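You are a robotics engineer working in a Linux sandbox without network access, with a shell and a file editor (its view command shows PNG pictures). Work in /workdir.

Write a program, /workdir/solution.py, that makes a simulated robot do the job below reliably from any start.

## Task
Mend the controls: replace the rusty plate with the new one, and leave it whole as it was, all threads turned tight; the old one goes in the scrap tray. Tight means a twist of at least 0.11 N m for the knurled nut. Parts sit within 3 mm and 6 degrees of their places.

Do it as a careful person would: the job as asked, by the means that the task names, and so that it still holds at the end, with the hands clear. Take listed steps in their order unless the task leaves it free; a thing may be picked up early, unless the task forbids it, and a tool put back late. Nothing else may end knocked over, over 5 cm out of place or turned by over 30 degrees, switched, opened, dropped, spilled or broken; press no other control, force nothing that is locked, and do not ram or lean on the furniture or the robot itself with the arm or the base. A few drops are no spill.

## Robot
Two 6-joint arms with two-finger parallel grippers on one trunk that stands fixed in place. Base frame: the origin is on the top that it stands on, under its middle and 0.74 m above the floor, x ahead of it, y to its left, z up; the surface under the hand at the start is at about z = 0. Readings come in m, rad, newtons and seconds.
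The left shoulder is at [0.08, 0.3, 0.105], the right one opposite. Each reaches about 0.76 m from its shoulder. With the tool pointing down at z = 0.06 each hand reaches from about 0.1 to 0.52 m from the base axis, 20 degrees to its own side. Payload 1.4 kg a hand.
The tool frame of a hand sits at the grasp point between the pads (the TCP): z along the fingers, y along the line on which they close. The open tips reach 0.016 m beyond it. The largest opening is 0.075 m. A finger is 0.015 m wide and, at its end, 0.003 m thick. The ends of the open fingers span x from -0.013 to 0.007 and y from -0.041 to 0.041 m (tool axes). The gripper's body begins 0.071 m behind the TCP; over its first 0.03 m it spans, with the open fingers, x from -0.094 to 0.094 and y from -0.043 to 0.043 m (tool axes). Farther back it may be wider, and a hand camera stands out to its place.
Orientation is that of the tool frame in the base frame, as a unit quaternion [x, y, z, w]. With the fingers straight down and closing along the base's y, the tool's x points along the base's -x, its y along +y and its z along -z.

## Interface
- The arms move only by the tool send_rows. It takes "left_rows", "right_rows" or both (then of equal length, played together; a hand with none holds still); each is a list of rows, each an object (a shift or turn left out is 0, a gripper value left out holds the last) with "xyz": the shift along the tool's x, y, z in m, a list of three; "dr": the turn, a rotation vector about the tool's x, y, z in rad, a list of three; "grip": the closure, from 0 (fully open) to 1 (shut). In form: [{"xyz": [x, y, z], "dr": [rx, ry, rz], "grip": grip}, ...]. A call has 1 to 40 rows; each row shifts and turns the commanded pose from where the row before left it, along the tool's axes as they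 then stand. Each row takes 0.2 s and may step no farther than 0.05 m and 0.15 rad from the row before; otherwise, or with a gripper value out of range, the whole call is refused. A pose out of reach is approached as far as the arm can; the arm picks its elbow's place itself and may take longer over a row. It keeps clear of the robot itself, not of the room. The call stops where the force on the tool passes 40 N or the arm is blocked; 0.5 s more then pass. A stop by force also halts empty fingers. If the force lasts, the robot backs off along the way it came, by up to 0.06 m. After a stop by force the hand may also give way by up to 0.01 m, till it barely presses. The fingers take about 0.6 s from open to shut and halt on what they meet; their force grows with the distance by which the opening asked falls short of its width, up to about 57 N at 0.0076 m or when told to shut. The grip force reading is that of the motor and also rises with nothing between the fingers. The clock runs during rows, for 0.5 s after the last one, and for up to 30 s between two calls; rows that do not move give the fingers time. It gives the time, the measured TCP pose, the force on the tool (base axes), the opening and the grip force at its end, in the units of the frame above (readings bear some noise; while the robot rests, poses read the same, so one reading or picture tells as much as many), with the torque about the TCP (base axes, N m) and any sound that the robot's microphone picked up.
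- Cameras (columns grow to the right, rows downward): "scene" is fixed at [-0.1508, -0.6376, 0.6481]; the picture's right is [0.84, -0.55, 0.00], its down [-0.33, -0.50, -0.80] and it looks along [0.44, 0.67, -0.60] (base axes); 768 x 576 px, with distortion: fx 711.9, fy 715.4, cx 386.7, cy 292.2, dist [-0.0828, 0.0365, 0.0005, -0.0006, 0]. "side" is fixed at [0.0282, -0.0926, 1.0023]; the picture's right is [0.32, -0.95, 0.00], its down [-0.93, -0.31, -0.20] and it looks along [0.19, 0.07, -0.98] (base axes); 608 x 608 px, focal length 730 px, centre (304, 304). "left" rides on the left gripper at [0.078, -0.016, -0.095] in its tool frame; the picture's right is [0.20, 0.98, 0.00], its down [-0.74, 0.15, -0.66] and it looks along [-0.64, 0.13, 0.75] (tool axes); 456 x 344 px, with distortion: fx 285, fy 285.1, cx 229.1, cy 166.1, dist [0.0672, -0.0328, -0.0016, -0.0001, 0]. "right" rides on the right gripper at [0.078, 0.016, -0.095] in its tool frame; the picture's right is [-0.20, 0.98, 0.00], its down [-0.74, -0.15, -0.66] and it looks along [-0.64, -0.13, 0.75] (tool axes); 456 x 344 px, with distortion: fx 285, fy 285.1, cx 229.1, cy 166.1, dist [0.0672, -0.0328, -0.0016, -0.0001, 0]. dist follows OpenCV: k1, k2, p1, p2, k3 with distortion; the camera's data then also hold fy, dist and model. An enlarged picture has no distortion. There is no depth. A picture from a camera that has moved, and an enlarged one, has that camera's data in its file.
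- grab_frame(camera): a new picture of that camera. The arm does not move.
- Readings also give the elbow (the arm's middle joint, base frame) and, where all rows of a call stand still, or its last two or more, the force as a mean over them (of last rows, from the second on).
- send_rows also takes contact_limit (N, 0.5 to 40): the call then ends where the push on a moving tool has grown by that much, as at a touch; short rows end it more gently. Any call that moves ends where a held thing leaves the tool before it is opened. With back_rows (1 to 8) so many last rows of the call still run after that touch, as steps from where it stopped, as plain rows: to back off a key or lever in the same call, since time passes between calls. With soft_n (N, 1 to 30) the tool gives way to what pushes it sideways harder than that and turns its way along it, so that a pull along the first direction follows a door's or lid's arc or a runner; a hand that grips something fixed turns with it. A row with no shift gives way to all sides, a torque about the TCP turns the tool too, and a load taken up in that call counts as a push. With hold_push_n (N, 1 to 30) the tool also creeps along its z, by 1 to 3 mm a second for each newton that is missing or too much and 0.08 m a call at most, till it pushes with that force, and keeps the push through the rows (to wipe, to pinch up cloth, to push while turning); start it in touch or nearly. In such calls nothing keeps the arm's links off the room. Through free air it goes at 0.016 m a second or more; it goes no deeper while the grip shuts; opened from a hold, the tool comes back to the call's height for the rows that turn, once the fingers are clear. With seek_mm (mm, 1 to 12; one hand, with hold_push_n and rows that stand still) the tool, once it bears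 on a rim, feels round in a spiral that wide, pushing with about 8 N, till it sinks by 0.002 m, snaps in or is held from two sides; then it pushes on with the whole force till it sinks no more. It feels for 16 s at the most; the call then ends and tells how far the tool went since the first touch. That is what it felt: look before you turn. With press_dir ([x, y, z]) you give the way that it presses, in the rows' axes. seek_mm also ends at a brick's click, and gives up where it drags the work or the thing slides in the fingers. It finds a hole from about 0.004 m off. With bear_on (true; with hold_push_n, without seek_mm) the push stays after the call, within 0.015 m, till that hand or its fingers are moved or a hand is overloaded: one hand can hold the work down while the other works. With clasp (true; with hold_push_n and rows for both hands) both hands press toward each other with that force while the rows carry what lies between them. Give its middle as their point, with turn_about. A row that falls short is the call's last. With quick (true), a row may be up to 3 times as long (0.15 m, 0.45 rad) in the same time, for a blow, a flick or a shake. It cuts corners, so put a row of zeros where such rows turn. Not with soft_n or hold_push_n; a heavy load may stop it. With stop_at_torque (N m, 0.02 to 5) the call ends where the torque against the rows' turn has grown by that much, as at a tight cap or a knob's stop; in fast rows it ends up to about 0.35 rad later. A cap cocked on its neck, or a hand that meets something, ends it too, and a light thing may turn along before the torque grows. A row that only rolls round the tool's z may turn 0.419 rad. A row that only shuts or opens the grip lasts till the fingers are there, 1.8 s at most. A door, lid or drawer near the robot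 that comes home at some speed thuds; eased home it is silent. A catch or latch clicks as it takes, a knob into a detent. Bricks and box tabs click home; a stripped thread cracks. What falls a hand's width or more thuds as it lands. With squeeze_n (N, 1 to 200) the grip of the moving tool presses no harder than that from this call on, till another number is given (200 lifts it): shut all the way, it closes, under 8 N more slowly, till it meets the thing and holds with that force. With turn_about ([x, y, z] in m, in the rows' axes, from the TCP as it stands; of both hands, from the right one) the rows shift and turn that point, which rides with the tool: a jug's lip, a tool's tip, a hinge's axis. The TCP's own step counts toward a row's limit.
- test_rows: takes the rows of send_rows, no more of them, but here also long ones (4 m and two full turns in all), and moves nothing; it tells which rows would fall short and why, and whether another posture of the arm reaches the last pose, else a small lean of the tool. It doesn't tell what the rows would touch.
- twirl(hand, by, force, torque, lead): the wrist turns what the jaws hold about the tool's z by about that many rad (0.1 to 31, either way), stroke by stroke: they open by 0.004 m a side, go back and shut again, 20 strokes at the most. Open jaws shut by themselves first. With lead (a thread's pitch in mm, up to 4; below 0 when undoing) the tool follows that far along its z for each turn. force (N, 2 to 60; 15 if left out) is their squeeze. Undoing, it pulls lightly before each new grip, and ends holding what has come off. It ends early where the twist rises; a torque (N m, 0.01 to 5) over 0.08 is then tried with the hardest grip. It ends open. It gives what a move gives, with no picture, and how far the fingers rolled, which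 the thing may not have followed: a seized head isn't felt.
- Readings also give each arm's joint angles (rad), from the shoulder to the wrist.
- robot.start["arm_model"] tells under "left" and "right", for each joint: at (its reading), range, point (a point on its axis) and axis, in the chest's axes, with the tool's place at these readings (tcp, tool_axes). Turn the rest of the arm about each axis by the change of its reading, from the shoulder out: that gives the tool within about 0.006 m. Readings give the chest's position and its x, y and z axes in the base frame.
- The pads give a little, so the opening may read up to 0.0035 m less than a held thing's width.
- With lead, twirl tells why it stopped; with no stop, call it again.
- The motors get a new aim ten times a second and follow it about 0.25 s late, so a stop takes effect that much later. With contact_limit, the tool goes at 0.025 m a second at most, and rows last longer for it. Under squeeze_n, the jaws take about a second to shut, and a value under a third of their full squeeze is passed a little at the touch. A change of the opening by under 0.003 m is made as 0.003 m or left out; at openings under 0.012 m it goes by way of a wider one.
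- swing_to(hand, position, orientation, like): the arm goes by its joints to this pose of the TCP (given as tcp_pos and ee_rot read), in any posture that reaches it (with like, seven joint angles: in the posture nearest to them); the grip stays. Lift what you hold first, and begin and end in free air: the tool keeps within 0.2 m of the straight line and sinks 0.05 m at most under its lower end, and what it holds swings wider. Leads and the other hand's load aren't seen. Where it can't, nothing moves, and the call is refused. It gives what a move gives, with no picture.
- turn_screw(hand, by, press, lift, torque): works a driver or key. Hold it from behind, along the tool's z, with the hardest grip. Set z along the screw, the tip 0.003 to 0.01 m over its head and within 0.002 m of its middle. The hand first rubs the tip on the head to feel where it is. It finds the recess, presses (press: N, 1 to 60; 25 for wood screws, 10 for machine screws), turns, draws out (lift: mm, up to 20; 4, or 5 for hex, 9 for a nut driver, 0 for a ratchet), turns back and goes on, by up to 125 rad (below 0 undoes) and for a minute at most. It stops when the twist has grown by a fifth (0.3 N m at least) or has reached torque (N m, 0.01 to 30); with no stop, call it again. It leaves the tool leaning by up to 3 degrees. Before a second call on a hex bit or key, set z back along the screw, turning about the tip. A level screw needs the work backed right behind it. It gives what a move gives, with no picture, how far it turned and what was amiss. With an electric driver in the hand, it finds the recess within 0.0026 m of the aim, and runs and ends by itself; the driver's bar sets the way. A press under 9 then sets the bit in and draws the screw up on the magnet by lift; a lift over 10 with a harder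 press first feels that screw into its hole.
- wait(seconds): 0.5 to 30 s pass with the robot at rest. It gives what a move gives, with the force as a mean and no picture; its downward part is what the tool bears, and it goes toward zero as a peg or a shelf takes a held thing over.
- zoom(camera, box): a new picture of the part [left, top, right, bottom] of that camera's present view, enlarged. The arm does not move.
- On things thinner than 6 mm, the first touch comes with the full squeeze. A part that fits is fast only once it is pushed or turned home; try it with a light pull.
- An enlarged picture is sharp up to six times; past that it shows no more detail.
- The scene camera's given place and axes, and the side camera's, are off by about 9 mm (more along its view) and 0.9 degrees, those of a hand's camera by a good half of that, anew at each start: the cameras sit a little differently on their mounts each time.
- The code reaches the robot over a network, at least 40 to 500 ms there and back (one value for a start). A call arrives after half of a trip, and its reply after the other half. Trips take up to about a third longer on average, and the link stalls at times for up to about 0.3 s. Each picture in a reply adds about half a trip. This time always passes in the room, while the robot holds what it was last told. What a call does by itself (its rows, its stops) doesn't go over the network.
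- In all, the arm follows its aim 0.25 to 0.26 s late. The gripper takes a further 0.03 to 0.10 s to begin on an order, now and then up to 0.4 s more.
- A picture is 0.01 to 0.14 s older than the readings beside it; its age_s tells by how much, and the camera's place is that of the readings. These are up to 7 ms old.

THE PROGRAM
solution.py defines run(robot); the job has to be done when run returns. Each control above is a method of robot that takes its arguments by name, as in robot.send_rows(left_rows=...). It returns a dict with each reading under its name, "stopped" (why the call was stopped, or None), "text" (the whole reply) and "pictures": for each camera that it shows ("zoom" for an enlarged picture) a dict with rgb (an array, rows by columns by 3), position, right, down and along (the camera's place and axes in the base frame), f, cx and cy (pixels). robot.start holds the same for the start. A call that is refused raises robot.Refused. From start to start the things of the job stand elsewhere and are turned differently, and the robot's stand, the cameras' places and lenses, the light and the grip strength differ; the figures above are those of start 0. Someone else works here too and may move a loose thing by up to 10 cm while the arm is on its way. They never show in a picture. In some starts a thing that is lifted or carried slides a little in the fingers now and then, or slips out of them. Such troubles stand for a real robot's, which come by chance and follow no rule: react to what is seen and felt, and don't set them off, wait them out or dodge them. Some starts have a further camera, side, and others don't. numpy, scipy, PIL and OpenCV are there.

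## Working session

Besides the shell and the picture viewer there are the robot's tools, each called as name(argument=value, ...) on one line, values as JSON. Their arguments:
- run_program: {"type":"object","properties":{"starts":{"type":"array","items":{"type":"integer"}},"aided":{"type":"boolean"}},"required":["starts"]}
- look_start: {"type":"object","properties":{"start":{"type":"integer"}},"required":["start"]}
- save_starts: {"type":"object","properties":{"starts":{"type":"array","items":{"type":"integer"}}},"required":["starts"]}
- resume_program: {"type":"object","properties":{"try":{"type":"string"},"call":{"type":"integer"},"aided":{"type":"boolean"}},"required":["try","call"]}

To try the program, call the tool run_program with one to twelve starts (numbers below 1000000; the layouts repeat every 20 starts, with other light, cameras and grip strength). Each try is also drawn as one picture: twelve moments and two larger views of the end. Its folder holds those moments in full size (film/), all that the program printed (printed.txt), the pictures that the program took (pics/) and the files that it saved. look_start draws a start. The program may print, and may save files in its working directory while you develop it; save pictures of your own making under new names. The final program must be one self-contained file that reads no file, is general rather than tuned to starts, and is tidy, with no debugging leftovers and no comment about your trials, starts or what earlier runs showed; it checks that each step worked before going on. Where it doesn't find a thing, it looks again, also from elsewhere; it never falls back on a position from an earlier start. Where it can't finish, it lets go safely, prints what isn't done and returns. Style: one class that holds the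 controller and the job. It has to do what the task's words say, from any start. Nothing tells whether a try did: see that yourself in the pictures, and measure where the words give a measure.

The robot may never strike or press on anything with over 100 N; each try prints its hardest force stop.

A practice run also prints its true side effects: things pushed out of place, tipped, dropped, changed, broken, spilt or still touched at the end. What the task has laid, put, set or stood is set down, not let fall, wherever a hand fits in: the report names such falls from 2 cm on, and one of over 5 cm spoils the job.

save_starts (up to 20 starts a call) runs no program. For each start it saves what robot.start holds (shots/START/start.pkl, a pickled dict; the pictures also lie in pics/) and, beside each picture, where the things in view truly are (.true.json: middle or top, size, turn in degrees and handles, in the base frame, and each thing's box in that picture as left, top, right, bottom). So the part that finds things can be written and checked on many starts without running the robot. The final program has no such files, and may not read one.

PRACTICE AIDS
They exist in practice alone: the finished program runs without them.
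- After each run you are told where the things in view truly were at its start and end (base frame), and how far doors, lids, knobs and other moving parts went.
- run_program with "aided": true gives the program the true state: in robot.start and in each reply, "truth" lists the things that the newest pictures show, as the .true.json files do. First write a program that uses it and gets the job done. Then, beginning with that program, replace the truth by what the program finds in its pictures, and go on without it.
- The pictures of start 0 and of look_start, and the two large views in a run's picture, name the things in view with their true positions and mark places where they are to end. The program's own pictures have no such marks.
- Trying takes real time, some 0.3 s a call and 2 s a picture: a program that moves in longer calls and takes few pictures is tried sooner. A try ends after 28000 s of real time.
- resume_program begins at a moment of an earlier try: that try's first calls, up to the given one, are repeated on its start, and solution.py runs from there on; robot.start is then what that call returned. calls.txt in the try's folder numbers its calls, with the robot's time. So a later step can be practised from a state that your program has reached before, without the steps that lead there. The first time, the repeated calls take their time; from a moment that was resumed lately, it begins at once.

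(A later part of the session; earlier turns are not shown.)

run_program(starts=[0,1], aided=true)

```text
start 0: the program ran to its end; ended at 1181 s after 579 calls; force stops 0; side effects: none; picture: runs/022_start0/film.png
truly, at the start (base frame, m): new plate middle [0.272, 0.197, 0.02], turned -127.0 degrees; knurled nut middle [0.232, 0.028, 0.047], turned -90.0 degrees; dome knob middle [0.232, 0.028, 0.062], turned -90.0 degrees; knurled nut middle [0.232, -0.02, 0.047], turned -90.0 degrees; dome knob middle [0.232, -0.02, 0.062], turned -90.0 degrees; knurled nut middle [0.232, -0.068, 0.047], turned -90.0 degrees; dome knob middle [0.232, -0.068, 0.062], turned -90.0 degrees; rusty plate middle [0.232, -0.02, 0.043], turned -90.0 degrees; scrap tray top [0.274, -0.266, 0.004], turned -75.0 degrees; scrap tray middle [0.274, -0.266, 0.014], turned -75.0 degrees; control parts board middle [0.233, 0.225, 0.01], turned -127.0 degrees; control leaflet middle [0.535, -0.07, 0.133], turned -85.0 degrees; yellow patch lead middle [0.353, -0.566, 0.003]; control jig middle [0.232, -0.02, 0.032], turned -90.0 degrees
truly, at the end (base frame, m): new plate middle [0.232, -0.02, 0.043], turned -90.0 degrees; knurled nut middle [0.232, 0.028, 0.047], turned -79.0 degrees; dome knob middle [0.232, 0.028, 0.062], turned -90.0 degrees; knurled nut middle [0.232, -0.02, 0.047], turned -32.0 degrees; dome knob middle [0.232, -0.02, 0.062], turned -90.0 degrees; knurled nut middle [0.232, -0.068, 0.047], turned -37.0 degrees; dome knob middle [0.232, -0.068, 0.062], turned -90.0 degrees; rusty plate middle [0.271, -0.269, 0.005], turned 105.0 degrees; scrap tray top [0.273, -0.266, 0.004], turned -75.0 degrees; scrap tray middle [0.273, -0.266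, 0.014], turned -75.0 degrees; control parts board middle [0.233, 0.225, 0.01], turned -127.0 degrees; carton middle [0.197, 0.61, 0.009], turned 0.0 degrees; blue patch lead middle [0.271, -0.566, 0.003]; yellow patch lead middle [0.353, -0.566, 0.003]; carton middle [0.067, 0.61, 0.011], turned 0.0 degrees; control jig middle [0.232, -0.02, 0.032], turned -90.0 degrees
truly, parts that move: shipping box right back ear turns from 90 (shut) to 0 (open) degrees: 0 at the start, 0 to 0 on the way, 0 at the end; shipping box right lid wing turns from 90 (shut) to 0 (open) degrees: 0 at the start, 0 to 0 on the way, 0 at the end; shipping box right side turns from 90 (shut) to 0 (open) degrees: 0 at the start, 0 to 0 on the way, 0 at the end
ld share 0.76 n 71 sigma [0.39 0.19 0.7 ] at [-0.26  0.57 71.88]
   grip [-0.    0.07 -0.04 -0.01 -0.02  0.  ] [-0.28  0.15 18.52]
   [536] fit jig share 0.88 n 189 sigma [0.09 0.1  0.18] at [-0.1  -0.79 -0.11]
   down 0.063 [0. 0.] [ 1.55  2.07 63.1 ]
   circled [-0.19 -0.26 62.34]
   down 0.063 [0. 0.] [ 0.91  0.39 63.07]
   circled [-0.57 -0.77 56.88]
   [550] send_rows says: heard: snap
[550] pushed [-0.71 -0.1  51.81] R t 1141 tcp [-0.9 -0.6 70.3] lean [0.6 0.6] yaw 55.6 F [3.3, 4.8, 11.7] Tz -0.01 w 18.0 42.7
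[551] eased [-0.8  -0.68 52.71] R t 1143 tcp [-1.  -1.2 71.2] lean [0.6 0.6] yaw 55.6 F [1.1, 1.8, 1.1] Tz 0.0 w 18.0 42.6
   [554] fit jig share 0.76 n 168 sigma [0.1  0.12 0.21] at [-0.19 -0.66  0.15]
   [555] fit knob black share 0.78 n 122 sigma [0.22 0.22 0.65] at [-0.53 -0.31 52.76]
CHECKPOINT fit_knob_0 call 555 t 1145.7 real 1004
[555] STEP fit_knob 0 R t 1146 tcp [-0.7  0.1 94.1] lean [ 0.2 -0.1] yaw 55.5 F [1.6, 1.6, 0.2] Tz 0.0 w 38.0 0.0
   [558] fit knob black share 0.81 n 86 sigma [0.26 0.2  0.74] at [75.74 49.88  0.62]
   [560] fit knob black share 0.62 n 87 sigma [0.23 0.2  0.51] at [75.65 49.92  0.42]
[561] taking R t 1154 tcp [76.4 49.7 17.3] lean [ 0.3 -0. ] yaw 51.2 F [0.0, 0.1, 1.1] Tz -0.03 w 38.0 0.1
[562] took R t 1156 tcp [75.8 49.8 15.8] lean [ 0. -0.] yaw 51.2 F [-1.7, -2.3, -0.3] Tz -0.03 w 17.9 43.2
   [564] fit held share 0.99 n 84 sigma [0.3  0.18 0.56] at [73.86 47.58 15.93]
   grip [-0.12  0.14 -0.45 -0.03  0.01  0.  ] [ 0.07  0.14 15.8 ]
   [566] fit jig share 0.71 n 102 sigma [0.23 0.35 0.89] at [-0.37  0.29  0.24]
   [566] fit jig share 0.71 n 101 sigma [0.24 0.34 0.88] at [-0.31  0.28  0.35]
   [567] fit held share 0.98 n 85 sigma [0.24 0.17 0.45] at [-0.27 45.46 68.48]
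   grip [-0.17 -0.    0.33  0.01  0.17  0.  ] [ 0.24  0.14 15.48]
   [569] fit jig share 0.72 n 104 sigma [0.26 0.34 0.9 ] at [-0.11  0.67  0.25]
   [569] fit jig share 0.72 n 104 sigma [0.25 0.35 0.93] at [0.01 0.79 0.03]
   down 0.063 [0. 0.] [-0.61 -0.19 60.1 ]
   [573] send_rows says: heard: snap
[573] pushed [-1.03 48.2  52.23] R t 1170 tcp [-0.9 48.1 67.7] lean [0.5 0.8] yaw 60.7 F [2.2, 2.8, 9.4] Tz -0.02 w 17.9 43.2
[574] eased [-1.31 47.56 53.34] R t 1172 tcp [-1.2 47.5 68.8] lean [0.3 0.6] yaw 60.7 F [-1.3, -3.5, -2.7] Tz 0.01 w 17.9 43.1
   [577] fit jig share 0.77 n 127 sigma [0.23 0.25 0.52] at [-0.12  0.92 -0.2 ]
   [578] fit knob black share 0.91 n 142 sigma [0.21 0.21 0.66] at [-0.52 47.42 53.  ]
DONE t 1180.7 real 1031 cpu 15

start 1: the program ran to its end; ended at 304 s after 165 calls; force stops 0; side effects: none; picture: runs/022_start1/film.png
truly, at the start (base frame, m): new plate middle [0.286, 0.306, 0.02], turned -99.0 degrees; dome knob middle [0.232, 0.128, 0.062], turned -90.0 degrees; knurled nut middle [0.232, 0.08, 0.047], turned -90.0 degrees; dome knob middle [0.232, 0.08, 0.062], turned -90.0 degrees; knurled nut middle [0.232, 0.032, 0.047], turned -90.0 degrees; dome knob middle [0.232, 0.032, 0.062], turned -90.0 degrees; rusty plate middle [0.232, 0.08, 0.043], turned -90.0 degrees; scrap tray top [0.209, -0.197, 0.004], turned -64.0 degrees; control parts board middle [0.239, 0.313, 0.01], turned -99.0 degrees; yellow patch lead middle [0.353, -0.466, 0.003]; blue patch lead middle [0.271, -0.466, 0.003]; scrap tray middle [0.209, -0.197, 0.014], turned -64.0 degrees; control jig middle [0.232, 0.08, 0.032], turned -90.0 degrees; yellow plug middle [0.373, -0.55, 0.006], turned 65.0 degrees; control leaflet middle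 [0.491, 0.083, 0.133], turned -82.0 degrees; yellow plug middle [0.333, -0.55, 0.006], turned 96.0 degrees
truly, at the end (base frame, m): new plate middle [0.286, 0.306, 0.02], turned -99.0 degrees; knurled nut middle [0.157, 0.128, 0.003], turned 7.0 degrees; dome knob middle [0.312, 0.132, 0.009], turned -82.0 degrees; knurled nut middle [0.156, 0.082, 0.003], turned 14.0 degrees; dome knob middle [0.31, 0.078, 0.009], turned -80.0 degrees; knurled nut middle [0.232, 0.032, 0.047], turned -90.0 degrees; dome knob middle [0.31, 0.031, 0.009], turned -79.0 degrees; rusty plate middle [0.232, 0.08, 0.043], turned -90.0 degrees; scrap tray top [0.209, -0.197, 0.004], turned -64.0 degrees; control jig middle [0.232, 0.08, 0.032], turned -90.0 degrees; blue patch lead middle [0.271, -0.466, 0.003]; red patch lead middle [0.189, -0.467, 0.003]; yellow patch lead middle [0.353, -0.466, 0.003]; scrap tray middle [0.209, -0.197, 0.014], turned -64.0 degrees; blue plug middle [0.251, -0.55, 0.006], turned 125.0 degrees; red plug middle [0.209, -0.55, 0.006], turned 86.0 degrees
4.7 36.0
[145] settled L t 249 tcp [-0.9 -0.4 60.8] lean [ 0.3 -0.4] yaw -161.7 F [1.1, -1.7, 2.8] Tz 0.09 w 25.9 0.5
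[146] rolled L t 253 tcp [-0.8 -0.5 61.3] lean [ 0.1 -0.1] yaw 54.7 F [2.6, -4.0, 2.3] Tz -0.07 w 14.3 36.4
[147] settled L t 256 tcp [-0.4  0.8 61.7] lean [ 0.1 -0. ] yaw -161.8 F [0.7, -3.9, 2.1] Tz 0.04 w 25.5 0.0
[148] rolled L t 260 tcp [-0.7 -0.6 62. ] lean [0.2 0.1] yaw 54.4 F [2.2, -2.7, 1.5] Tz -0.05 w 14.7 36.3
[149] settled L t 264 tcp [ 0.5  0.5 61.8] lean [0.1 0.2] yaw -161.8 F [0.8, -0.3, 0.0] Tz 0.0 w 25.5 0.1
[150] rolled L t 268 tcp [-0.9 -1.  62. ] lean [ 0.2 -0.2] yaw 54.8 F [1.5, -2.2, 1.0] Tz -0.07 w 14.7 36.1
[151] settled L t 272 tcp [-0.7  0.9 62.2] lean [ 0.1 -0. ] yaw -162.1 F [-0.4, 1.9, -1.4] Tz 0.01 w 25.9 0.1
[152] rolled L t 276 tcp [-0.6 -0.6 62.2] lean [ 0.2 -0.1] yaw 54.6 F [-1.4, -0.1, 0.6] Tz -0.08 w 15.0 35.7
[153] settled L t 280 tcp [-0.1 -0.3 62.6] lean [0.1 0.2] yaw -162.2 F [0.0, 2.0, 0.0] Tz 0.06 w 25.9 0.0
[154] rolled L t 284 tcp [-1.  -1.  62.7] lean [-0.1 -0.5] yaw 54.6 F [0.1, -1.4, -0.5] Tz -0.05 w 14.7 35.4
[157] settled L t 289 tcp [-0.1  0.  64.4] lean [-0.2 -0.2] yaw -161.8 F [-0.2, -1.4, 0.2] Tz 0.03 w 25.5 0.1
[158] rolled L t 293 tcp [-0.9 -0.8 65.4] lean [0.2 0.3] yaw 55.6 F [2.5, -2.0, 0.9] Tz -0.06 w 14.3 38.7
[159] pulled L t 295 tcp [-1.2  0.9 76. ] lean [0.  0.4] yaw 55.8 F [-1.1, -0.9, -1.7] Tz 0.05 w 14.3 39.2
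   [161] fit held share 1.00 n 69 sigma [0.78 0.22 0.94] at [-0.7   0.51 77.41]
   grip [-0.65 -0.08  0.35  0.01 -1.41  0.  ] [ 0.84 -0.07 15.5 ]
   [162] STOPPED send_rows: stopped in row 19 (left hand): the held thing left the tool; the commanded pose is now the measured one
   [162] send_rows says: stopped in row 19 (left hand): the held thing left the tool; the commanded pose is now the measured one
Traceback (most recent call last):
  File "/workdir/dev.py", line 72, in full
    try: m.mend();print('DONE t',m.state['time_s'],'real %.0f'%(time.time()-T0),'cpu %.0f'%time.process_time())
         ~~~~~~^^
  File "mend", line 1177, in mend
  File "mend", line 1032, in unscrew_nut
  File "mend", line 952, in park
  File "mend", line 917, in free_spot
  File "mend", line 589, in travel
  File "mend", line 564, in move
  File "mend", line 541, in send
mend.Slipped
CHECKPOINT failed call 162 t 301.3 real 278
[162] FAILED L t 301 tcp [-76.6  -3.6  96.3] lean [-0.2  0.7] yaw -67.0 F [-0.1, 2.1, -0.8] Tz 0.04 w 0.0 0.0
   NEWLY [('knurled nut', [0.156, 0.082, 0.003], 14.0, 0)]
```

```bash
cd /workdir && grep -v "settled\|rolled" runs/022_start0/printed.txt | cut -c1-190 | head -230
```

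```text
   NEWLY [('new plate', [0.272, 0.197, 0.02], -127.0, 0), ('knurled nut', [0.232, 0.028, 0.047], -90.0, 0), ('dome knob', [0.232, 0.028, 0.062], -90.0, 0), ('knurled nut', [0.232, -0.02, 0.0
   [4] fit tips share 1.00 n 154 sigma [0.12 0.15 0.16] at [ 280.58 -322.87  142.4 ]
   [9] fit tips share 1.00 n 148 sigma [0.13 0.14 0.15] at [287.01 322.31 138.22]
   [13] fit jig share 0.98 n 244 sigma [0.11 0.09 0.21] at [225.85 -49.84   3.78]
CHECKPOINT pull_knob_0 call 13 t 17.8 real 12
[13] STEP pull_knob 0 L t 18 tcp [  4.6   1.5 133.3] lean [-2.  4.] yaw -0.8 F [-4.1, 6.9, -4.3] Tz -0.08 w 75.0 0.1
   [16] fit jig share 0.96 n 260 sigma [0.13 0.12 0.25] at [11.37 25.26 -0.64]
   [25] fit jig share 0.80 n 137 sigma [0.23 0.25 0.51] at [1.53 1.39 0.93]
   [27] fit jig share 0.78 n 141 sigma [0.17 0.22 0.42] at [ 0.41  1.09 -0.12]
[29] took R t 44 tcp [ 0.1 48.2 67.4] lean [-0.1 -0.1] yaw 60.7 F [-0.2, -0.3, 1.2] Tz -0.02 w 18.0 43.7
   [30] send_rows says: heard: pop
[30] pulled R t 46 tcp [ 0.9 48.2 91.9] lean [-0.3 -0.3] yaw 60.9 F [-2.3, -5.3, -3.6] Tz -0.03 w 18.0 43.8
   [31] fit held share 1.00 n 87 sigma [0.25 0.17 0.44] at [ 0.2  47.06 77.38]
   grip [-1.06  0.05  0.89  0.    0.86  0.  ] [ 1.24  0.05 14.52]
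[33] bare: shown 1.00 odd 0.000 light -0.06 R t 49 tcp [77.2 50.7 91. ] lean [0.5 0.8] yaw 51.2 F [-6.2, -7.4, -2.9] Tz 0.03 w 18.0 43.8
[35] setting down R t 53 tcp [77.9 49.  15.8] lean [0.4 0.5] yaw 51.0 F [0.2, 1.2, 2.8] Tz 0.02 w 18.0 43.3
[36] eased R t 54 tcp [77.9 48.9 15.8] lean [0.4 0.5] yaw 51.0 F [-3.4, -4.4, 1.1] Tz 0.0 w 18.0 43.6
   [39] fit knob black share 0.70 n 75 sigma [0.26 0.21 0.7 ] at [77.47 48.09  0.71]
CHECKPOINT pull_knob_1 call 39 t 57.0 real 41
[39] STEP pull_knob 1 R t 57 tcp [79.5 50.4 41.2] lean [0.1 0.8] yaw 50.7 F [-1.1, -0.7, -0.5] Tz 0.0 w 38.0 0.0
   NEWLY [('dome knob', [0.309, 0.031, 0.009], -99.0, 0), ('carton', [0.067, 0.61, 0.011], 0.0, 0), ('shipping box right back ear', [0.211, 0.72, 0.002], None, None), ('shipping box right li
   [42] fit jig share 0.78 n 177 sigma [0.09 0.11 0.2 ] at [ 0.07 -0.34  0.15]
[48] took R t 69 tcp [ 0.1 -0.4 68.7] lean [-0.1 -0.2] yaw 56.0 F [-2.9, -4.1, -0.2] Tz -0.01 w 17.9 43.4
   [49] send_rows says: heard: pop
[49] pulled R t 71 tcp [-0.1  0.6 91.4] lean [-0.3 -0.5] yaw 55.9 F [-0.8, -0.6, -1.2] Tz 0.02 w 17.9 43.8
   [50] fit held share 0.91 n 79 sigma [0.31 0.18 0.55] at [-0.32  0.25 74.83]
   grip [-0.62  0.03  0.15 -0.02  0.5  -0.  ] [ 0.27  0.03 16.54]
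[52] bare: shown 1.00 odd 0.000 light -0.01 R t 74 tcp [75.7  2.2 94.6] lean [0.5 0. ] yaw 45.9 F [-4.6, -4.8, -2.4] Tz 0.04 w 17.9 44.1
[54] setting down R t 78 tcp [78.2  3.  15.8] lean [0.6 0.1] yaw 45.6 F [-0.1, 0.0, 1.2] Tz -0.01 w 17.9 43.8
[55] eased R t 79 tcp [78.2  3.  16. ] lean [0.6 0.1] yaw 45.6 F [-0.2, 1.3, 1.1] Tz 0.01 w 17.9 43.6
   [58] fit knob black share 0.76 n 81 sigma [0.28 0.22 0.7 ] at [77.75  2.31  0.87]
CHECKPOINT pull_knob_2 call 58 t 81.6 real 61
[58] STEP pull_knob 2 R t 82 tcp [78.1 -1.9 40.7] lean [ 0.1 -0.4] yaw 45.4 F [4.2, 6.5, -0.1] Tz 0.02 w 37.9 0.1
   NEWLY [('dome knob', [0.31, -0.016, 0.009], -100.0, 0)]
   [61] fit jig share 0.82 n 214 sigma [0.09 0.1  0.19] at [-0.63 -0.14  0.44]
[69] took R t 96 tcp [ -0.1 -47.7  68.7] lean [-0.  -0.2] yaw 50.3 F [2.4, 0.7, -0.5] Tz -0.03 w 17.8 43.1
   [70] send_rows says: heard: pop
[70] pulled R t 98 tcp [ -2.3 -48.   93.6] lean [-0.  -0.3] yaw 50.4 F [0.3, 0.3, -0.3] Tz 0.05 w 17.8 43.0
   [71] fit held share 0.95 n 83 sigma [0.26 0.17 0.46] at [ -2.78 -48.55  77.16]
   grip [-0.62  0.05  0.27 -0.02  0.86  0.  ] [ 0.69  0.05 16.44]
[73] bare: shown 1.00 odd 0.000 light 0.01 R t 101 tcp [ 76.3 -44.7  97.1] lean [1.2 0.8] yaw 39.8 F [-2.0, -2.5, -1.6] Tz -0.04 w 17.8 43.5
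[76] setting down R t 106 tcp [ 78.3 -47.9  15.9] lean [0.3 0.4] yaw 39.1 F [-0.2, 1.3, 1.1] Tz 0.0 w 17.8 43.5
[77] eased R t 107 tcp [ 77.8 -47.9  16.2] lean [0.4 0.3] yaw 39.1 F [-2.0, -1.6, -1.0] Tz 0.0 w 17.8 43.2
   [80] fit knob black share 0.84 n 90 sigma [0.28 0.16 0.66] at [ 76.78 -48.14   0.53]
CHECKPOINT unscrew_nut_2 call 80 t 109.7 real 85
[80] STEP unscrew_nut 2 R t 110 tcp [ 76.8 -48.3  41. ] lean [ 0.1 -0. ] yaw 39.2 F [-0.6, -0.1, -0.6] Tz -0.03 w 37.7 0.0
   NEWLY [('dome knob', [0.31, -0.067, 0.009], -101.0, 0)]
   [83] fit jig share 0.87 n 230 sigma [0.09 0.09 0.17] at [-0.36 -0.26  0.2 ]
[114] pulled R t 214 tcp [ -1.2 -47.8  74.9] lean [-0.2 -0.3] yaw 158.6 F [0.9, 1.5, -0.8] Tz 0.01 w 14.8 37.6
   [116] fit held share 0.97 n 70 sigma [0.6  0.19 0.77] at [ -0.11 -50.5   76.9 ]
   grip [-1.25  0.03  0.01 -0.01 -0.51  0.  ] [ 1.42  0.03 15.33]
[118] bare: shown 1.00 odd 0.000 light 0.10 R t 220 tcp [-77.5 -44.7  95.3] lean [-0.2 -0.3] yaw 65.8 F [0.7, -0.9, -1.2] Tz 0.05 w 14.8 38.0
[120] setting down R t 224 tcp [-76.7 -45.3  16.2] lean [-0.2 -0.1] yaw 65.7 F [-1.2, -2.2, 1.6] Tz 0.0 w 14.8 37.5
[121] eased R t 225 tcp [-76.9 -45.4  16.3] lean [-0.2 -0.1] yaw 65.7 F [-0.2, 0.4, 1.1] Tz -0.01 w 14.8 38.1
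   [124] fit nut brass share 0.91 n 73 sigma [0.25 0.33 0.62] at [-77.98 -46.48   0.47]
CHECKPOINT unscrew_nut_1 call 124 t 228.0 real 194
[124] STEP unscrew_nut 1 R t 228 tcp [-77.6 -48.2  41.3] lean [-0.1 -0.9] yaw 65.8 F [0.1, -1.1, -1.7] Tz 0.02 w 29.8 0.2
   NEWLY [('knurled nut', [0.156, -0.066, 0.003], 40.0, 0)]
[161] pulled R t 336 tcp [-0.6 -1.  73.6] lean [-0.5 -0. ] yaw 164.1 F [-1.2, -2.5, -3.0] Tz 0.03 w 14.9 36.9
   [163] fit held share 0.26 n 18 sigma [16.86  4.64 25.22] at [-2.93 -0.53 77.46]
   grip [ 1.67 -0.08  0.21  0.01  0.22 -0.  ] [-1.91 -0.08 14.86]
[165] bare: shown 1.00 odd 0.000 light -0.06 R t 342 tcp [-75.7  -0.7  95.1] lean [-0.2 -0.1] yaw 69.5 F [-1.3, -3.2, -1.2] Tz 0.06 w 14.9 37.5
[167] setting down R t 346 tcp [-77.8   1.   17.1] lean [-0.1  0.3] yaw 69.5 F [-1.0, -4.3, 0.0] Tz 0.04 w 14.9 37.2
[168] eased R t 347 tcp [-77.9   1.   16.9] lean [-0.2  0.2] yaw 69.5 F [0.1, -0.7, -0.1] Tz 0.03 w 14.9 37.3
   [171] fit nut brass share 0.93 n 74 sigma [0.22 0.33 0.6 ] at [-77.73  -1.47   0.18]
CHECKPOINT unscrew_nut_0 call 171 t 350.0 real 302
[171] STEP unscrew_nut 0 R t 350 tcp [-77.2  -0.5  40.3] lean [-0.4 -0.7] yaw 70.0 F [-0.1, 0.0, -1.7] Tz 0.03 w 29.9 0.1
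   NEWLY [('knurled nut', [0.157, -0.021, 0.003], 41.0, 0)]
   [174] fit jig share 0.80 n 109 sigma [0.21 0.28 0.63] at [-0.58 -0.35 -1.22]
[205] pulled R t 454 tcp [-1.  48.1 73.5] lean [-0.  -0.2] yaw 168.7 F [0.1, -0.3, -1.7] Tz -0.01 w 14.8 34.5
   [207] fit held share 1.00 n 70 sigma [0.59 0.19 0.78] at [ 1.66 48.36 76.9 ]
   grip [-2.12 -0.05  0.39 -0.   -1.25 -0.  ] [ 1.43 -0.05 14.66]
[209] bare: shown 1.00 odd 0.000 light -0.06 R t 460 tcp [-76.   51.1  94. ] lean [-0.1 -0.6] yaw 72.9 F [1.0, 1.3, 0.9] Tz 0.07 w 14.8 34.1
[211] setting down R t 464 tcp [-75.4  51.   17. ] lean [-0.1 -0.6] yaw 72.6 F [-0.4, -2.4, 1.4] Tz -0.02 w 14.8 33.9
[212] eased R t 465 tcp [-75.8  50.9  17.1] lean [-0.1 -0.6] yaw 72.6 F [-0.4, -0.4, 1.3] Tz -0.01 w 14.8 34.6
   [215] fit nut brass share 0.97 n 78 sigma [0.21 0.33 0.6 ] at [-77.41  48.63   0.44]
CHECKPOINT scrap_plate call 215 t 467.9 real 418
[215] STEP scrap_plate R t 468 tcp [-76.6  48.3  39. ] lean [-0.3 -1.9] yaw 72.9 F [1.1, 2.6, -0.6] Tz 0.02 w 29.8 0.1
   NEWLY [('knurled nut', [0.157, 0.029, 0.003], 37.0, 0), ('shipping box right side', [0.115, 0.719, 0.002], None, None)]
[226] took R t 483 tcp [-1.   0.4 51.6] lean [-0.2 -0.2] yaw 90.2 F [0.1, -0.1, -0.3] Tz 0.04 w 33.4 33.9
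[227] lifted R t 485 tcp [-0.8  0.2 81.9] lean [-0.6 -0.9] yaw 90.5 F [0.1, -0.2, -2.6] Tz 0.02 w 33.4 33.9
   [229] fit tray red share 0.89 n 133 sigma [0.36 0.14 0.34] at [  36.68 -247.84   -1.16]
   [231] fit tray red share 1.00 n 122 sigma [0.36 1.86 0.46] at [  40.65 -247.36   -1.57]
   [232] fit held share 0.31 n 38 sigma [0.43 5.3  3.4 ] at [  36.62 -248.33   63.04]
   grip [-0.43 -0.37  0.04  0.08 -0.04  0.49] [-0.02 -0.43  9.53]
[234] setting down R t 498 tcp [  37.1 -249.4   20.5] lean [ 0.1 -0.3] yaw -74.8 F [-0.2, 0.1, 0.8] Tz 0.0 w 33.4 34.2
[235] eased R t 499 tcp [  36.8 -248.5   20.5] lean [ 0.  -0.4] yaw -74.5 F [3.1, -0.2, -0.3] Tz 0.0 w 33.4 34.6
   [239] fit rusty plate warm share 0.16 n 25 sigma [2.37 3.68 6.27] at [  14.52 -236.68    2.72]
   [239] fit rusty plate pale share 0.98 n 142 sigma [0.42 0.37 1.02] at [  35.72 -250.51    5.11]
   [239] fit tray red share 0.84 n 163 sigma [0.18 0.14 0.25] at [  39.34 -246.8    -1.62]
CHECKPOINT fit_plate call 239 t 505.1 real 444
[239] STEP fit_plate R t 505 tcp [  10.9 -248.   131.6] lean [-0.4  0.3] yaw -0.0 F [0.0, 0.5, -1.0] Tz -0.07 w 52.4 0.1
   NEWLY [('rusty plate', [0.271, -0.269, 0.005], 105.0, 0)]
   [251] fit new plate cool share 0.88 n 155 sigma [0.36 0.25 0.57] at [ 38.54 220.2   17.72]
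   [254] fit new plate cool share 0.90 n 188 sigma [0.08 0.22 0.41] at [ 39.13 218.39  18.46]
   [256] fit new plate cool share 0.83 n 201 sigma [0.06 0.2  0.29] at [ 37.87 217.89  18.18]
[259] taking L t 537 tcp [ 38.2 218.1  28.6] lean [-0.2  0.1] yaw -126.7 F [-0.1, 0.3, 0.3] Tz -0.01 w 52.0 0.1
[260] took L t 539 tcp [ 38.4 217.8  29. ] lean [-0.  0.] yaw -126.5 F [1.1, -0.7, -0.1] Tz 0.05 w 33.4 34.0
   [262] fit held share 0.44 n 83 sigma [0.16 0.28 0.43] at [ 38.41 217.43  40.57]
   grip [-0.04  0.28 -0.37  0.33 -0.02 -0.02] [ 0.02 -0.04 11.21]
   [265] fit held share 0.60 n 114 sigma [0.14 0.3  0.49] at [ 2.26 -0.18 76.59]
   grip [-0.01  0.47  0.59  0.91 -0.01  0.26] [ 0.22 -0.01 10.25]
   down 0.063 [0. 0.] [-0.47 -1.69 61.37]
   down 0.051000000000000004 [0. 0.] [-0.01  0.64 47.96]
[277] plate foot [-0.67  0.27 41.49] L t 560 tcp [-0.7  0.2 51.7] lean [-0. -1.] yaw -89.9 F [-0.1, -0.2, 3.0] Tz 0.0 w 33.4 33.8
CHECKPOINT fit_nut_0 call 280 t 564.3 real 484
[280] STEP fit_nut 0 L t 564 tcp [-0.7  0.8 86.2] lean [-0.3 -0.7] yaw -89.6 F [-3.1, 6.0, -2.5] Tz -0.01 w 52.4 0.1
   NEWLY [('new plate', [0.232, -0.02, 0.043], -90.0, 0)]
   [284] fit nut brass share 0.96 n 77 sigma [0.21 0.35 0.62] at [-77.3   51.22   0.8 ]
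   [286] fit nut brass share 0.92 n 97 sigma [0.22 0.38 0.53] at [-76.79  50.15   1.09]
[287] taking R t 579 tcp [-76.7  51.4  17.1] lean [0.  0.2] yaw 73.0 F [0.5, 0.5, 1.6] Tz -0.02 w 30.4 0.0
[288] took R t 581 tcp [-76.9  51.3  17.1] lean [-0.   0.3] yaw 72.9 F [0.2, -1.5, 1.1] Tz 0.0 w 14.8 33.7
   [290] fit held share 1.00 n 71 sigma [0.59 0.2  0.77] at [-77.86  50.67  20.81]
   grip [-0.23  0.01  0.38 -0.01 -1.03 -0.  ] [ 1.37  0.01 15.64]
   [292] fit jig share 0.67 n 73 sigma [0.29 0.58 1.63] at [-0.76 -0.   -0.04]
   [292] fit jig share 0.72 n 79 sigma [0.3  0.47 1.28] at [-0.67  0.94 -3.07]
   [293] fit held share 1.00 n 72 sigma [0.57 0.19 0.75] at [-2.64 48.06 73.45]
   grip [-0.1   0.02  0.15 -0.   -0.44  0.  ] [ 1.47  0.02 15.49]
   [295] fit jig share 0.68 n 76 sigma [0.26 0.46 1.27] at [-0.99  0.35 -0.08]
   [295] fit jig share 0.70 n 81 sigma [0.28 0.42 1.16] at [-0.92  1.4  -3.18]
   down 0.063 [0. 0.] [ 0.19  1.01 62.94]
   circled [ 2.63  0.55 63.85]
   down 0.063 [0. 0.] [ 0.39  0.8  57.93]
   down 0.051000000000000004 [0. 0.] [-0.53 -0.43 49.26]
[315] started R t 622 tcp [ 0.3 48.3 64.3] lean [-0.   0.2] yaw -47.4 F [1.7, 2.5, 1.9] Tz 0.08 w 14.6 33.3
[351] tightened over 0.08 R t 738 tcp [-2.1 46.7 60.1] lean [-0.2 -0.5] yaw 45.6 F [-1.9, -4.2, -0.5] Tz 0.21 w 14.9 39.4
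[355] tightened over 0.08 R t 750 tcp [-1.7 46.9 60.1] lean [-0.1 -0.6] yaw 46.4 F [-2.4, -4.8, 0.4] Tz 0.34 w 14.8 39.0
   [359] fit nut brass share 0.42 n 49 sigma [0.77 0.47 1.22] at [ 0.17 48.03 43.81]
CHECKPOINT fit_nut_1 call 359 t 753.4 real 667
[359] STEP fit_nut 1 R t 753 tcp [-2.6 45.8 83.5] lean [-0.4 -1.4] yaw 44.4 F [-2.3, -3.8, -2.3] Tz -0.01 w 25.8 0.1
   [362] fit nut brass share 0.93 n 74 sigma [0.26 0.36 0.66] at [-75.4    0.66   0.81]
   [366] fit nut brass share 0.89 n 93 sigma [0.24 0.33 0.51] at [-75.01  -0.56   0.94]
[372] taking R t 770 tcp [-74.7  -3.2  17. ] lean [-0.1 -0.6] yaw 69.3 F [0.9, 3.8, 2.0] Tz -0.06 w 29.8 0.1
[373] took R t 772 tcp [-76.2  -3.2  16.8] lean [-0.2 -0.7] yaw 69.6 F [-0.8, -2.6, 1.5] Tz -0.01 w 14.9 34.0
   [375] fit held share 1.00 n 69 sigma [0.67 0.23 0.87] at [-76.95  -5.91  18.56]
   grip [-0.46  0.02  0.22 -0.01 -0.76  0.  ] [-2.6   0.02 15.64]
   [377] fit jig share 0.82 n 156 sigma [0.1  0.12 0.19] at [ 1.73 -0.46  0.01]
   [378] fit held share 1.00 n 69 sigma [0.67 0.24 0.88] at [-1.45 -1.6  70.81]
   grip [-0.07  0.02  0.13 -0.01 -0.4   0.  ] [-2.53  0.04 15.51]
   [380] fit jig share 0.82 n 160 sigma [0.1  0.11 0.18] at [-0.46  0.38 -0.13]
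   down 0.063 [0. 0.] [-0.05 -0.05 59.44]
   down 0.051000000000000004 [0. 0.] [-0.11 -0.72 49.34]
[391] started R t 795 tcp [-1.1  2.7 64.2] lean [-0.4  0.8] yaw -52.3 F [-2.9, -2.6, 1.3] Tz 0.08 w 14.9 34.4
[419] tightened over 0.08 R t 895 tcp [-0.7 -1.1 60.1] lean [ 0.1 -0.7] yaw 41.0 F [0.1, -0.1, 0.3] Tz 0.27 w 14.6 38.4
   [423] fit nut brass share 0.39 n 46 sigma [0.72 0.36 1.11] at [ 0.1   0.05 43.82]
CHECKPOINT fit_nut_2 call 423 t 898.0 real 789
[423] STEP fit_nut 2 R t 898 tcp [-1.7 -0.  84.3] lean [-0.2 -0.7] yaw 39.9 F [0.6, 0.9, -0.9] Tz -0.04 w 25.6 0.1
   [426] fit nut brass share 0.94 n 75 sigma [0.25 0.33 0.63] at [-76.65 -45.47   0.58]
   [428] fit nut brass share 0.91 n 96 sigma [0.26 0.34 0.51] at [-76.73 -45.77   0.62]
[428] taking R t 905 tcp [-76.7 -45.8  16.8] lean [ 0.2 -0.1] yaw 66.1 F [-0.7, 0.6, 1.2] Tz 0.0 w 29.6 0.0
[429] took R t 907 tcp [-77.6 -45.8  16.5] lean [ 0.  -0.1] yaw 66.1 F [0.2, -2.0, 0.5] Tz 0.03 w 14.9 33.6
   [431] fit held share 1.00 n 69 sigma [0.62 0.21 0.81] at [-78.5  -47.08  21.43]
   grip [ 0.07 -0.    0.4  -0.01 -1.    0.  ] [-0.47 -0.01 15.44]
   [433] fit jig share 0.87 n 222 sigma [0.1  0.1  0.18] at [ 1.66 -0.53 -0.86]
   [434] fit held share 1.00 n 69 sigma [0.61 0.21 0.8 ] at [ -2.91 -48.    72.77]
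   grip [-0.08  0.01  0.12 -0.01 -0.37  0.  ] [-0.39  0.01 15.33]
   [436] fit jig share 0.85 n 229 sigma [0.09 0.1  0.17] at [0.31 0.11 0.14]
   down 0.063 [0. 0.] [-0.56  0.58 60.46]
   down 0.051000000000000004 [0. 0.] [ 1.51  0.46 51.76]
   circled [ 0.2   1.12 51.67]
   down 0.051000000000000004 [0. 0.] [-0.18 -0.44 48.88]
[455] started R t 947 tcp [ -0.1 -46.4  64.2] lean [-0.   0.5] yaw -58.0 F [3.4, 5.3, 2.5] Tz 0.08 w 14.8 33.7
[481] tightened over 0.07 R t 1039 tcp [  0.2 -47.3  60.6] lean [ 0.2 -0.4] yaw 35.6 F [1.5, 1.3, 2.0] Tz 0.27 w 14.5 42.4
   [485] fit nut brass share 0.42 n 49 sigma [0.61 0.24 0.92] at [  0.05 -47.91  43.98]
CHECKPOINT fit_knob_2 call 485 t 1041.8 real 915
[485] STEP fit_knob 2 R t 1042 tcp [ -0.1 -47.   84.8] lean [-0.1 -0.6] yaw 33.6 F [-0.3, -0.6, -1.3] Tz 0.0 w 25.4 0.0
   [488] fit knob black share 0.93 n 98 sigma [0.31 0.16 0.74] at [ 76.99 -46.33   0.65]
   [492] fit knob black share 0.73 n 102 sigma [0.26 0.15 0.52] at [ 77.13 -47.51   0.22]
[495] taking R t 1055 tcp [ 76.5 -47.2  17.1] lean [-0.1  0. ] yaw 39.2 F [0.6, 0.7, -0.4] Tz 0.01 w 37.4 0.1
[496] took R t 1056 tcp [ 77.3 -47.5  18.4] lean [0.2 0.1] yaw 39.1 F [0.6, 0.6, 0.5] Tz 0.01 w 17.8 43.7
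   [498] fit held share 0.81 n 75 sigma [0.32 0.16 0.62] at [ 73.99 -49.55  23.36]
   grip [-0.36  0.11 -0.22 -0.01 -0.04  0.  ] [ 0.56  0.11 18.38]
   [500] fit jig share 0.83 n 217 sigma [0.09 0.11 0.19] at [0.48 0.94 0.06]
   [501] fit held share 0.90 n 83 sigma [0.28 0.17 0.55] at [  0.94 -49.34  72.08]
   grip [ 0.27  0.06 -0.46 -0.03 -0.09  0.  ] [ 0.3   0.18 18.84]
   [503] fit jig share 0.88 n 235 sigma [0.09 0.1  0.17] at [-0.28 -0.05 -0.36]
   down 0.063 [0. 0.] [ 0.46  1.13 63.16]
   circled [-0.44  0.04 57.57]
   [512] send_rows says: heard: snap
[512] pushed [ -0.03 -47.94  51.74] R t 1082 tcp [  0.2 -48.1  70.6] lean [0.4 1. ] yaw 49.7 F [3.6, 4.1, 13.0] Tz -0.03 w 17.8 43.4
[513] eased [ -0.31 -49.    52.71] R t 1084 tcp [ -0.  -49.   71.5] lean [0.1 0.5] yaw 49.7 F [-5.1, -4.1, -3.4] Tz 0.03 w 17.8 43.7
   [516] fit jig share 0.79 n 201 sigma [0.09 0.11 0.2 ] at [-0.14 -1.01 -0.13]
   [517] fit knob black share 0.85 n 134 sigma [0.23 0.18 0.63] at [ -0.33 -48.16  52.68]
CHECKPOINT fit_knob_1 call 517 t 1087.0 real 954
[517] STEP fit_knob 1 R t 1087 tcp [ -1.4 -49.5  98.1] lean [-0.1  0.3] yaw 49.8 F [-0.5, -1.8, -1.8] Tz -0.04 w 37.8 0.1
   [520] fit knob black share 0.88 n 92 sigma [0.28 0.2  0.75] at [78.23  3.17  0.99]
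   [523] fit knob black share 0.55 n 76 sigma [0.26 0.2  0.52] at [77.32  3.14  0.74]
[528] taking R t 1101 tcp [76.6  3.9 17.6] lean [-0.  -0.1] yaw 45.9 F [-0.5, -1.2, -0.7] Tz 0.05 w 37.8 0.1
[529] took R t 1103 tcp [76.6  3.7 19.5] lean [ 0.2 -0. ] yaw 45.6 F [-1.0, -2.4, 0.4] Tz 0.01 w 18.0 42.7
   [531] fit held share 0.78 n 73 sigma [0.32 0.16 0.6 ] at [76.45  3.71 23.93]
   grip [ 0.19  0.08  0.31 -0.01  0.64  0.  ] [-0.28  0.08 18.48]
   [533] fit jig share 0.81 n 173 sigma [0.1  0.11 0.2 ] at [0.91 2.28 0.28]
   [534] fit held share 0.76 n 71 sigma [0.39 0.19 0.7 ] at [-0.26  0.57 71.88]
   grip [-0.    0.07 -0.04 -0.01 -0.02  0.  ] [-0.28  0.15 18.52]
   [536] fit jig share 0.88 n 189 sigma [0.09 0.1  0.18] at [-0.1  -0.79 -0.11]
   down 0.063 [0. 0.] [ 1.55  2.07 63.1 ]
   circled [-0.19 -0.26 62.34]
   down 0.063 [0. 0.] [ 0.91  0.39 63.07]
   circled [-0.57 -0.77 56.88]
   [550] send_rows says: heard: snap
[550] pushed [-0.71 -0.1  51.81] R t 1141 tcp [-0.9 -0.6 70.3] lean [0.6 0.6] yaw 55.6 F [3.3, 4.8, 11.7] Tz -0.01 w 18.0 42.7
[551] eased [-0.8  -0.68 52.71] R t 1143 tcp [-1.  -1.2 71.2] lean [0.6 0.6] yaw 55.6 F [1.1, 1.8, 1.1] Tz 0.0 w 18.0 42.6
   [554] fit jig share 0.76 n 168 sigma [0.1  0.12 0.21] at [-0.19 -0.66  0.15]
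   [555] fit knob black share 0.78 n 122 sigma [0.22 0.22 0.65] at [-0.53 -0.31 52.76]
CHECKPOINT fit_knob_0 call 555 t 1145.7 real 1004
[555] STEP fit_knob 0 R t 1146 tcp [-0.7  0.1 94.1] lean [ 0.2 -0.1] yaw 55.5 F [1.6, 1.6, 0.2] Tz 0.0 w 38.0 0.0
   [558] fit knob black share 0.81 n 86 sigma [0.26 0.2  0.74] at [75.74 49.88  0.62]
   [560] fit knob black share 0.62 n 87 sigma [0.23 0.2  0.51] at [75.65 49.92  0.42]
[561] taking R t 1154 tcp [76.4 49.7 17.3] lean [ 0.3 -0. ] yaw 51.2 F [0.0, 0.1, 1.1] Tz -0.03 w 38.0 0.1
[562] took R t 1156 tcp [75.8 49.8 15.8] lean [ 0. -0.] yaw 51.2 F [-1.7, -2.3, -0.3] Tz -0.03 w 17.9 43.2
   [564] fit held share 0.99 n 84 sigma [0.3  0.18 0.56] at [73.86 47.58 15.93]
   grip [-0.12  0.14 -0.45 -0.03  0.01  0.  ] [ 0.07  0.14 15.8 ]
   [566] fit jig share 0.71 n 102 sigma [0.23 0.35 0.89] at [-0.37  0.29  0.24]
   [566] fit jig share 0.71 n 101 sigma [0.24 0.34 0.88] at [-0.31  0.28  0.35]
   [567] fit held share 0.98 n 85 sigma [0.24 0.17 0.45] at [-0.27 45.46 68.48]
   grip [-0.17 -0.    0.33  0.01  0.17  0.  ] [ 0.24  0.14 15.48]
   [569] fit jig share 0.72 n 104 sigma [0.26 0.34 0.9 ] at [-0.11  0.67  0.25]
   [569] fit jig share 0.72 n 104 sigma [0.25 0.35 0.93] at [0.01 0.79 0.03]
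   down 0.063 [0. 0.] [-0.61 -0.19 60.1 ]
   [573] send_rows says: heard: snap
[573] pushed [-1.03 48.2  52.23] R t 1170 tcp [-0.9 48.1 67.7] lean [0.5 0.8] yaw 60.7 F [2.2, 2.8, 9.4] Tz -0.02 w 17.9 43.2
[574] eased [-1.31 47.56 53.34] R t 1172 tcp [-1.2 47.5 68.8] lean [0.3 0.6] yaw 60.7 F [-1.3, -3.5, -2.7] Tz 0.01 w 17.9 43.1
   [577] fit jig share 0.77 n 127 sigma [0.23 0.25 0.52] at [-0.12  0.92 -0.2 ]
   [578] fit knob black share 0.91 n 142 sigma [0.21 0.21 0.66] at [-0.52 47.42 53.  ]
DONE t 1180.7 real 1031 cpu 15
```

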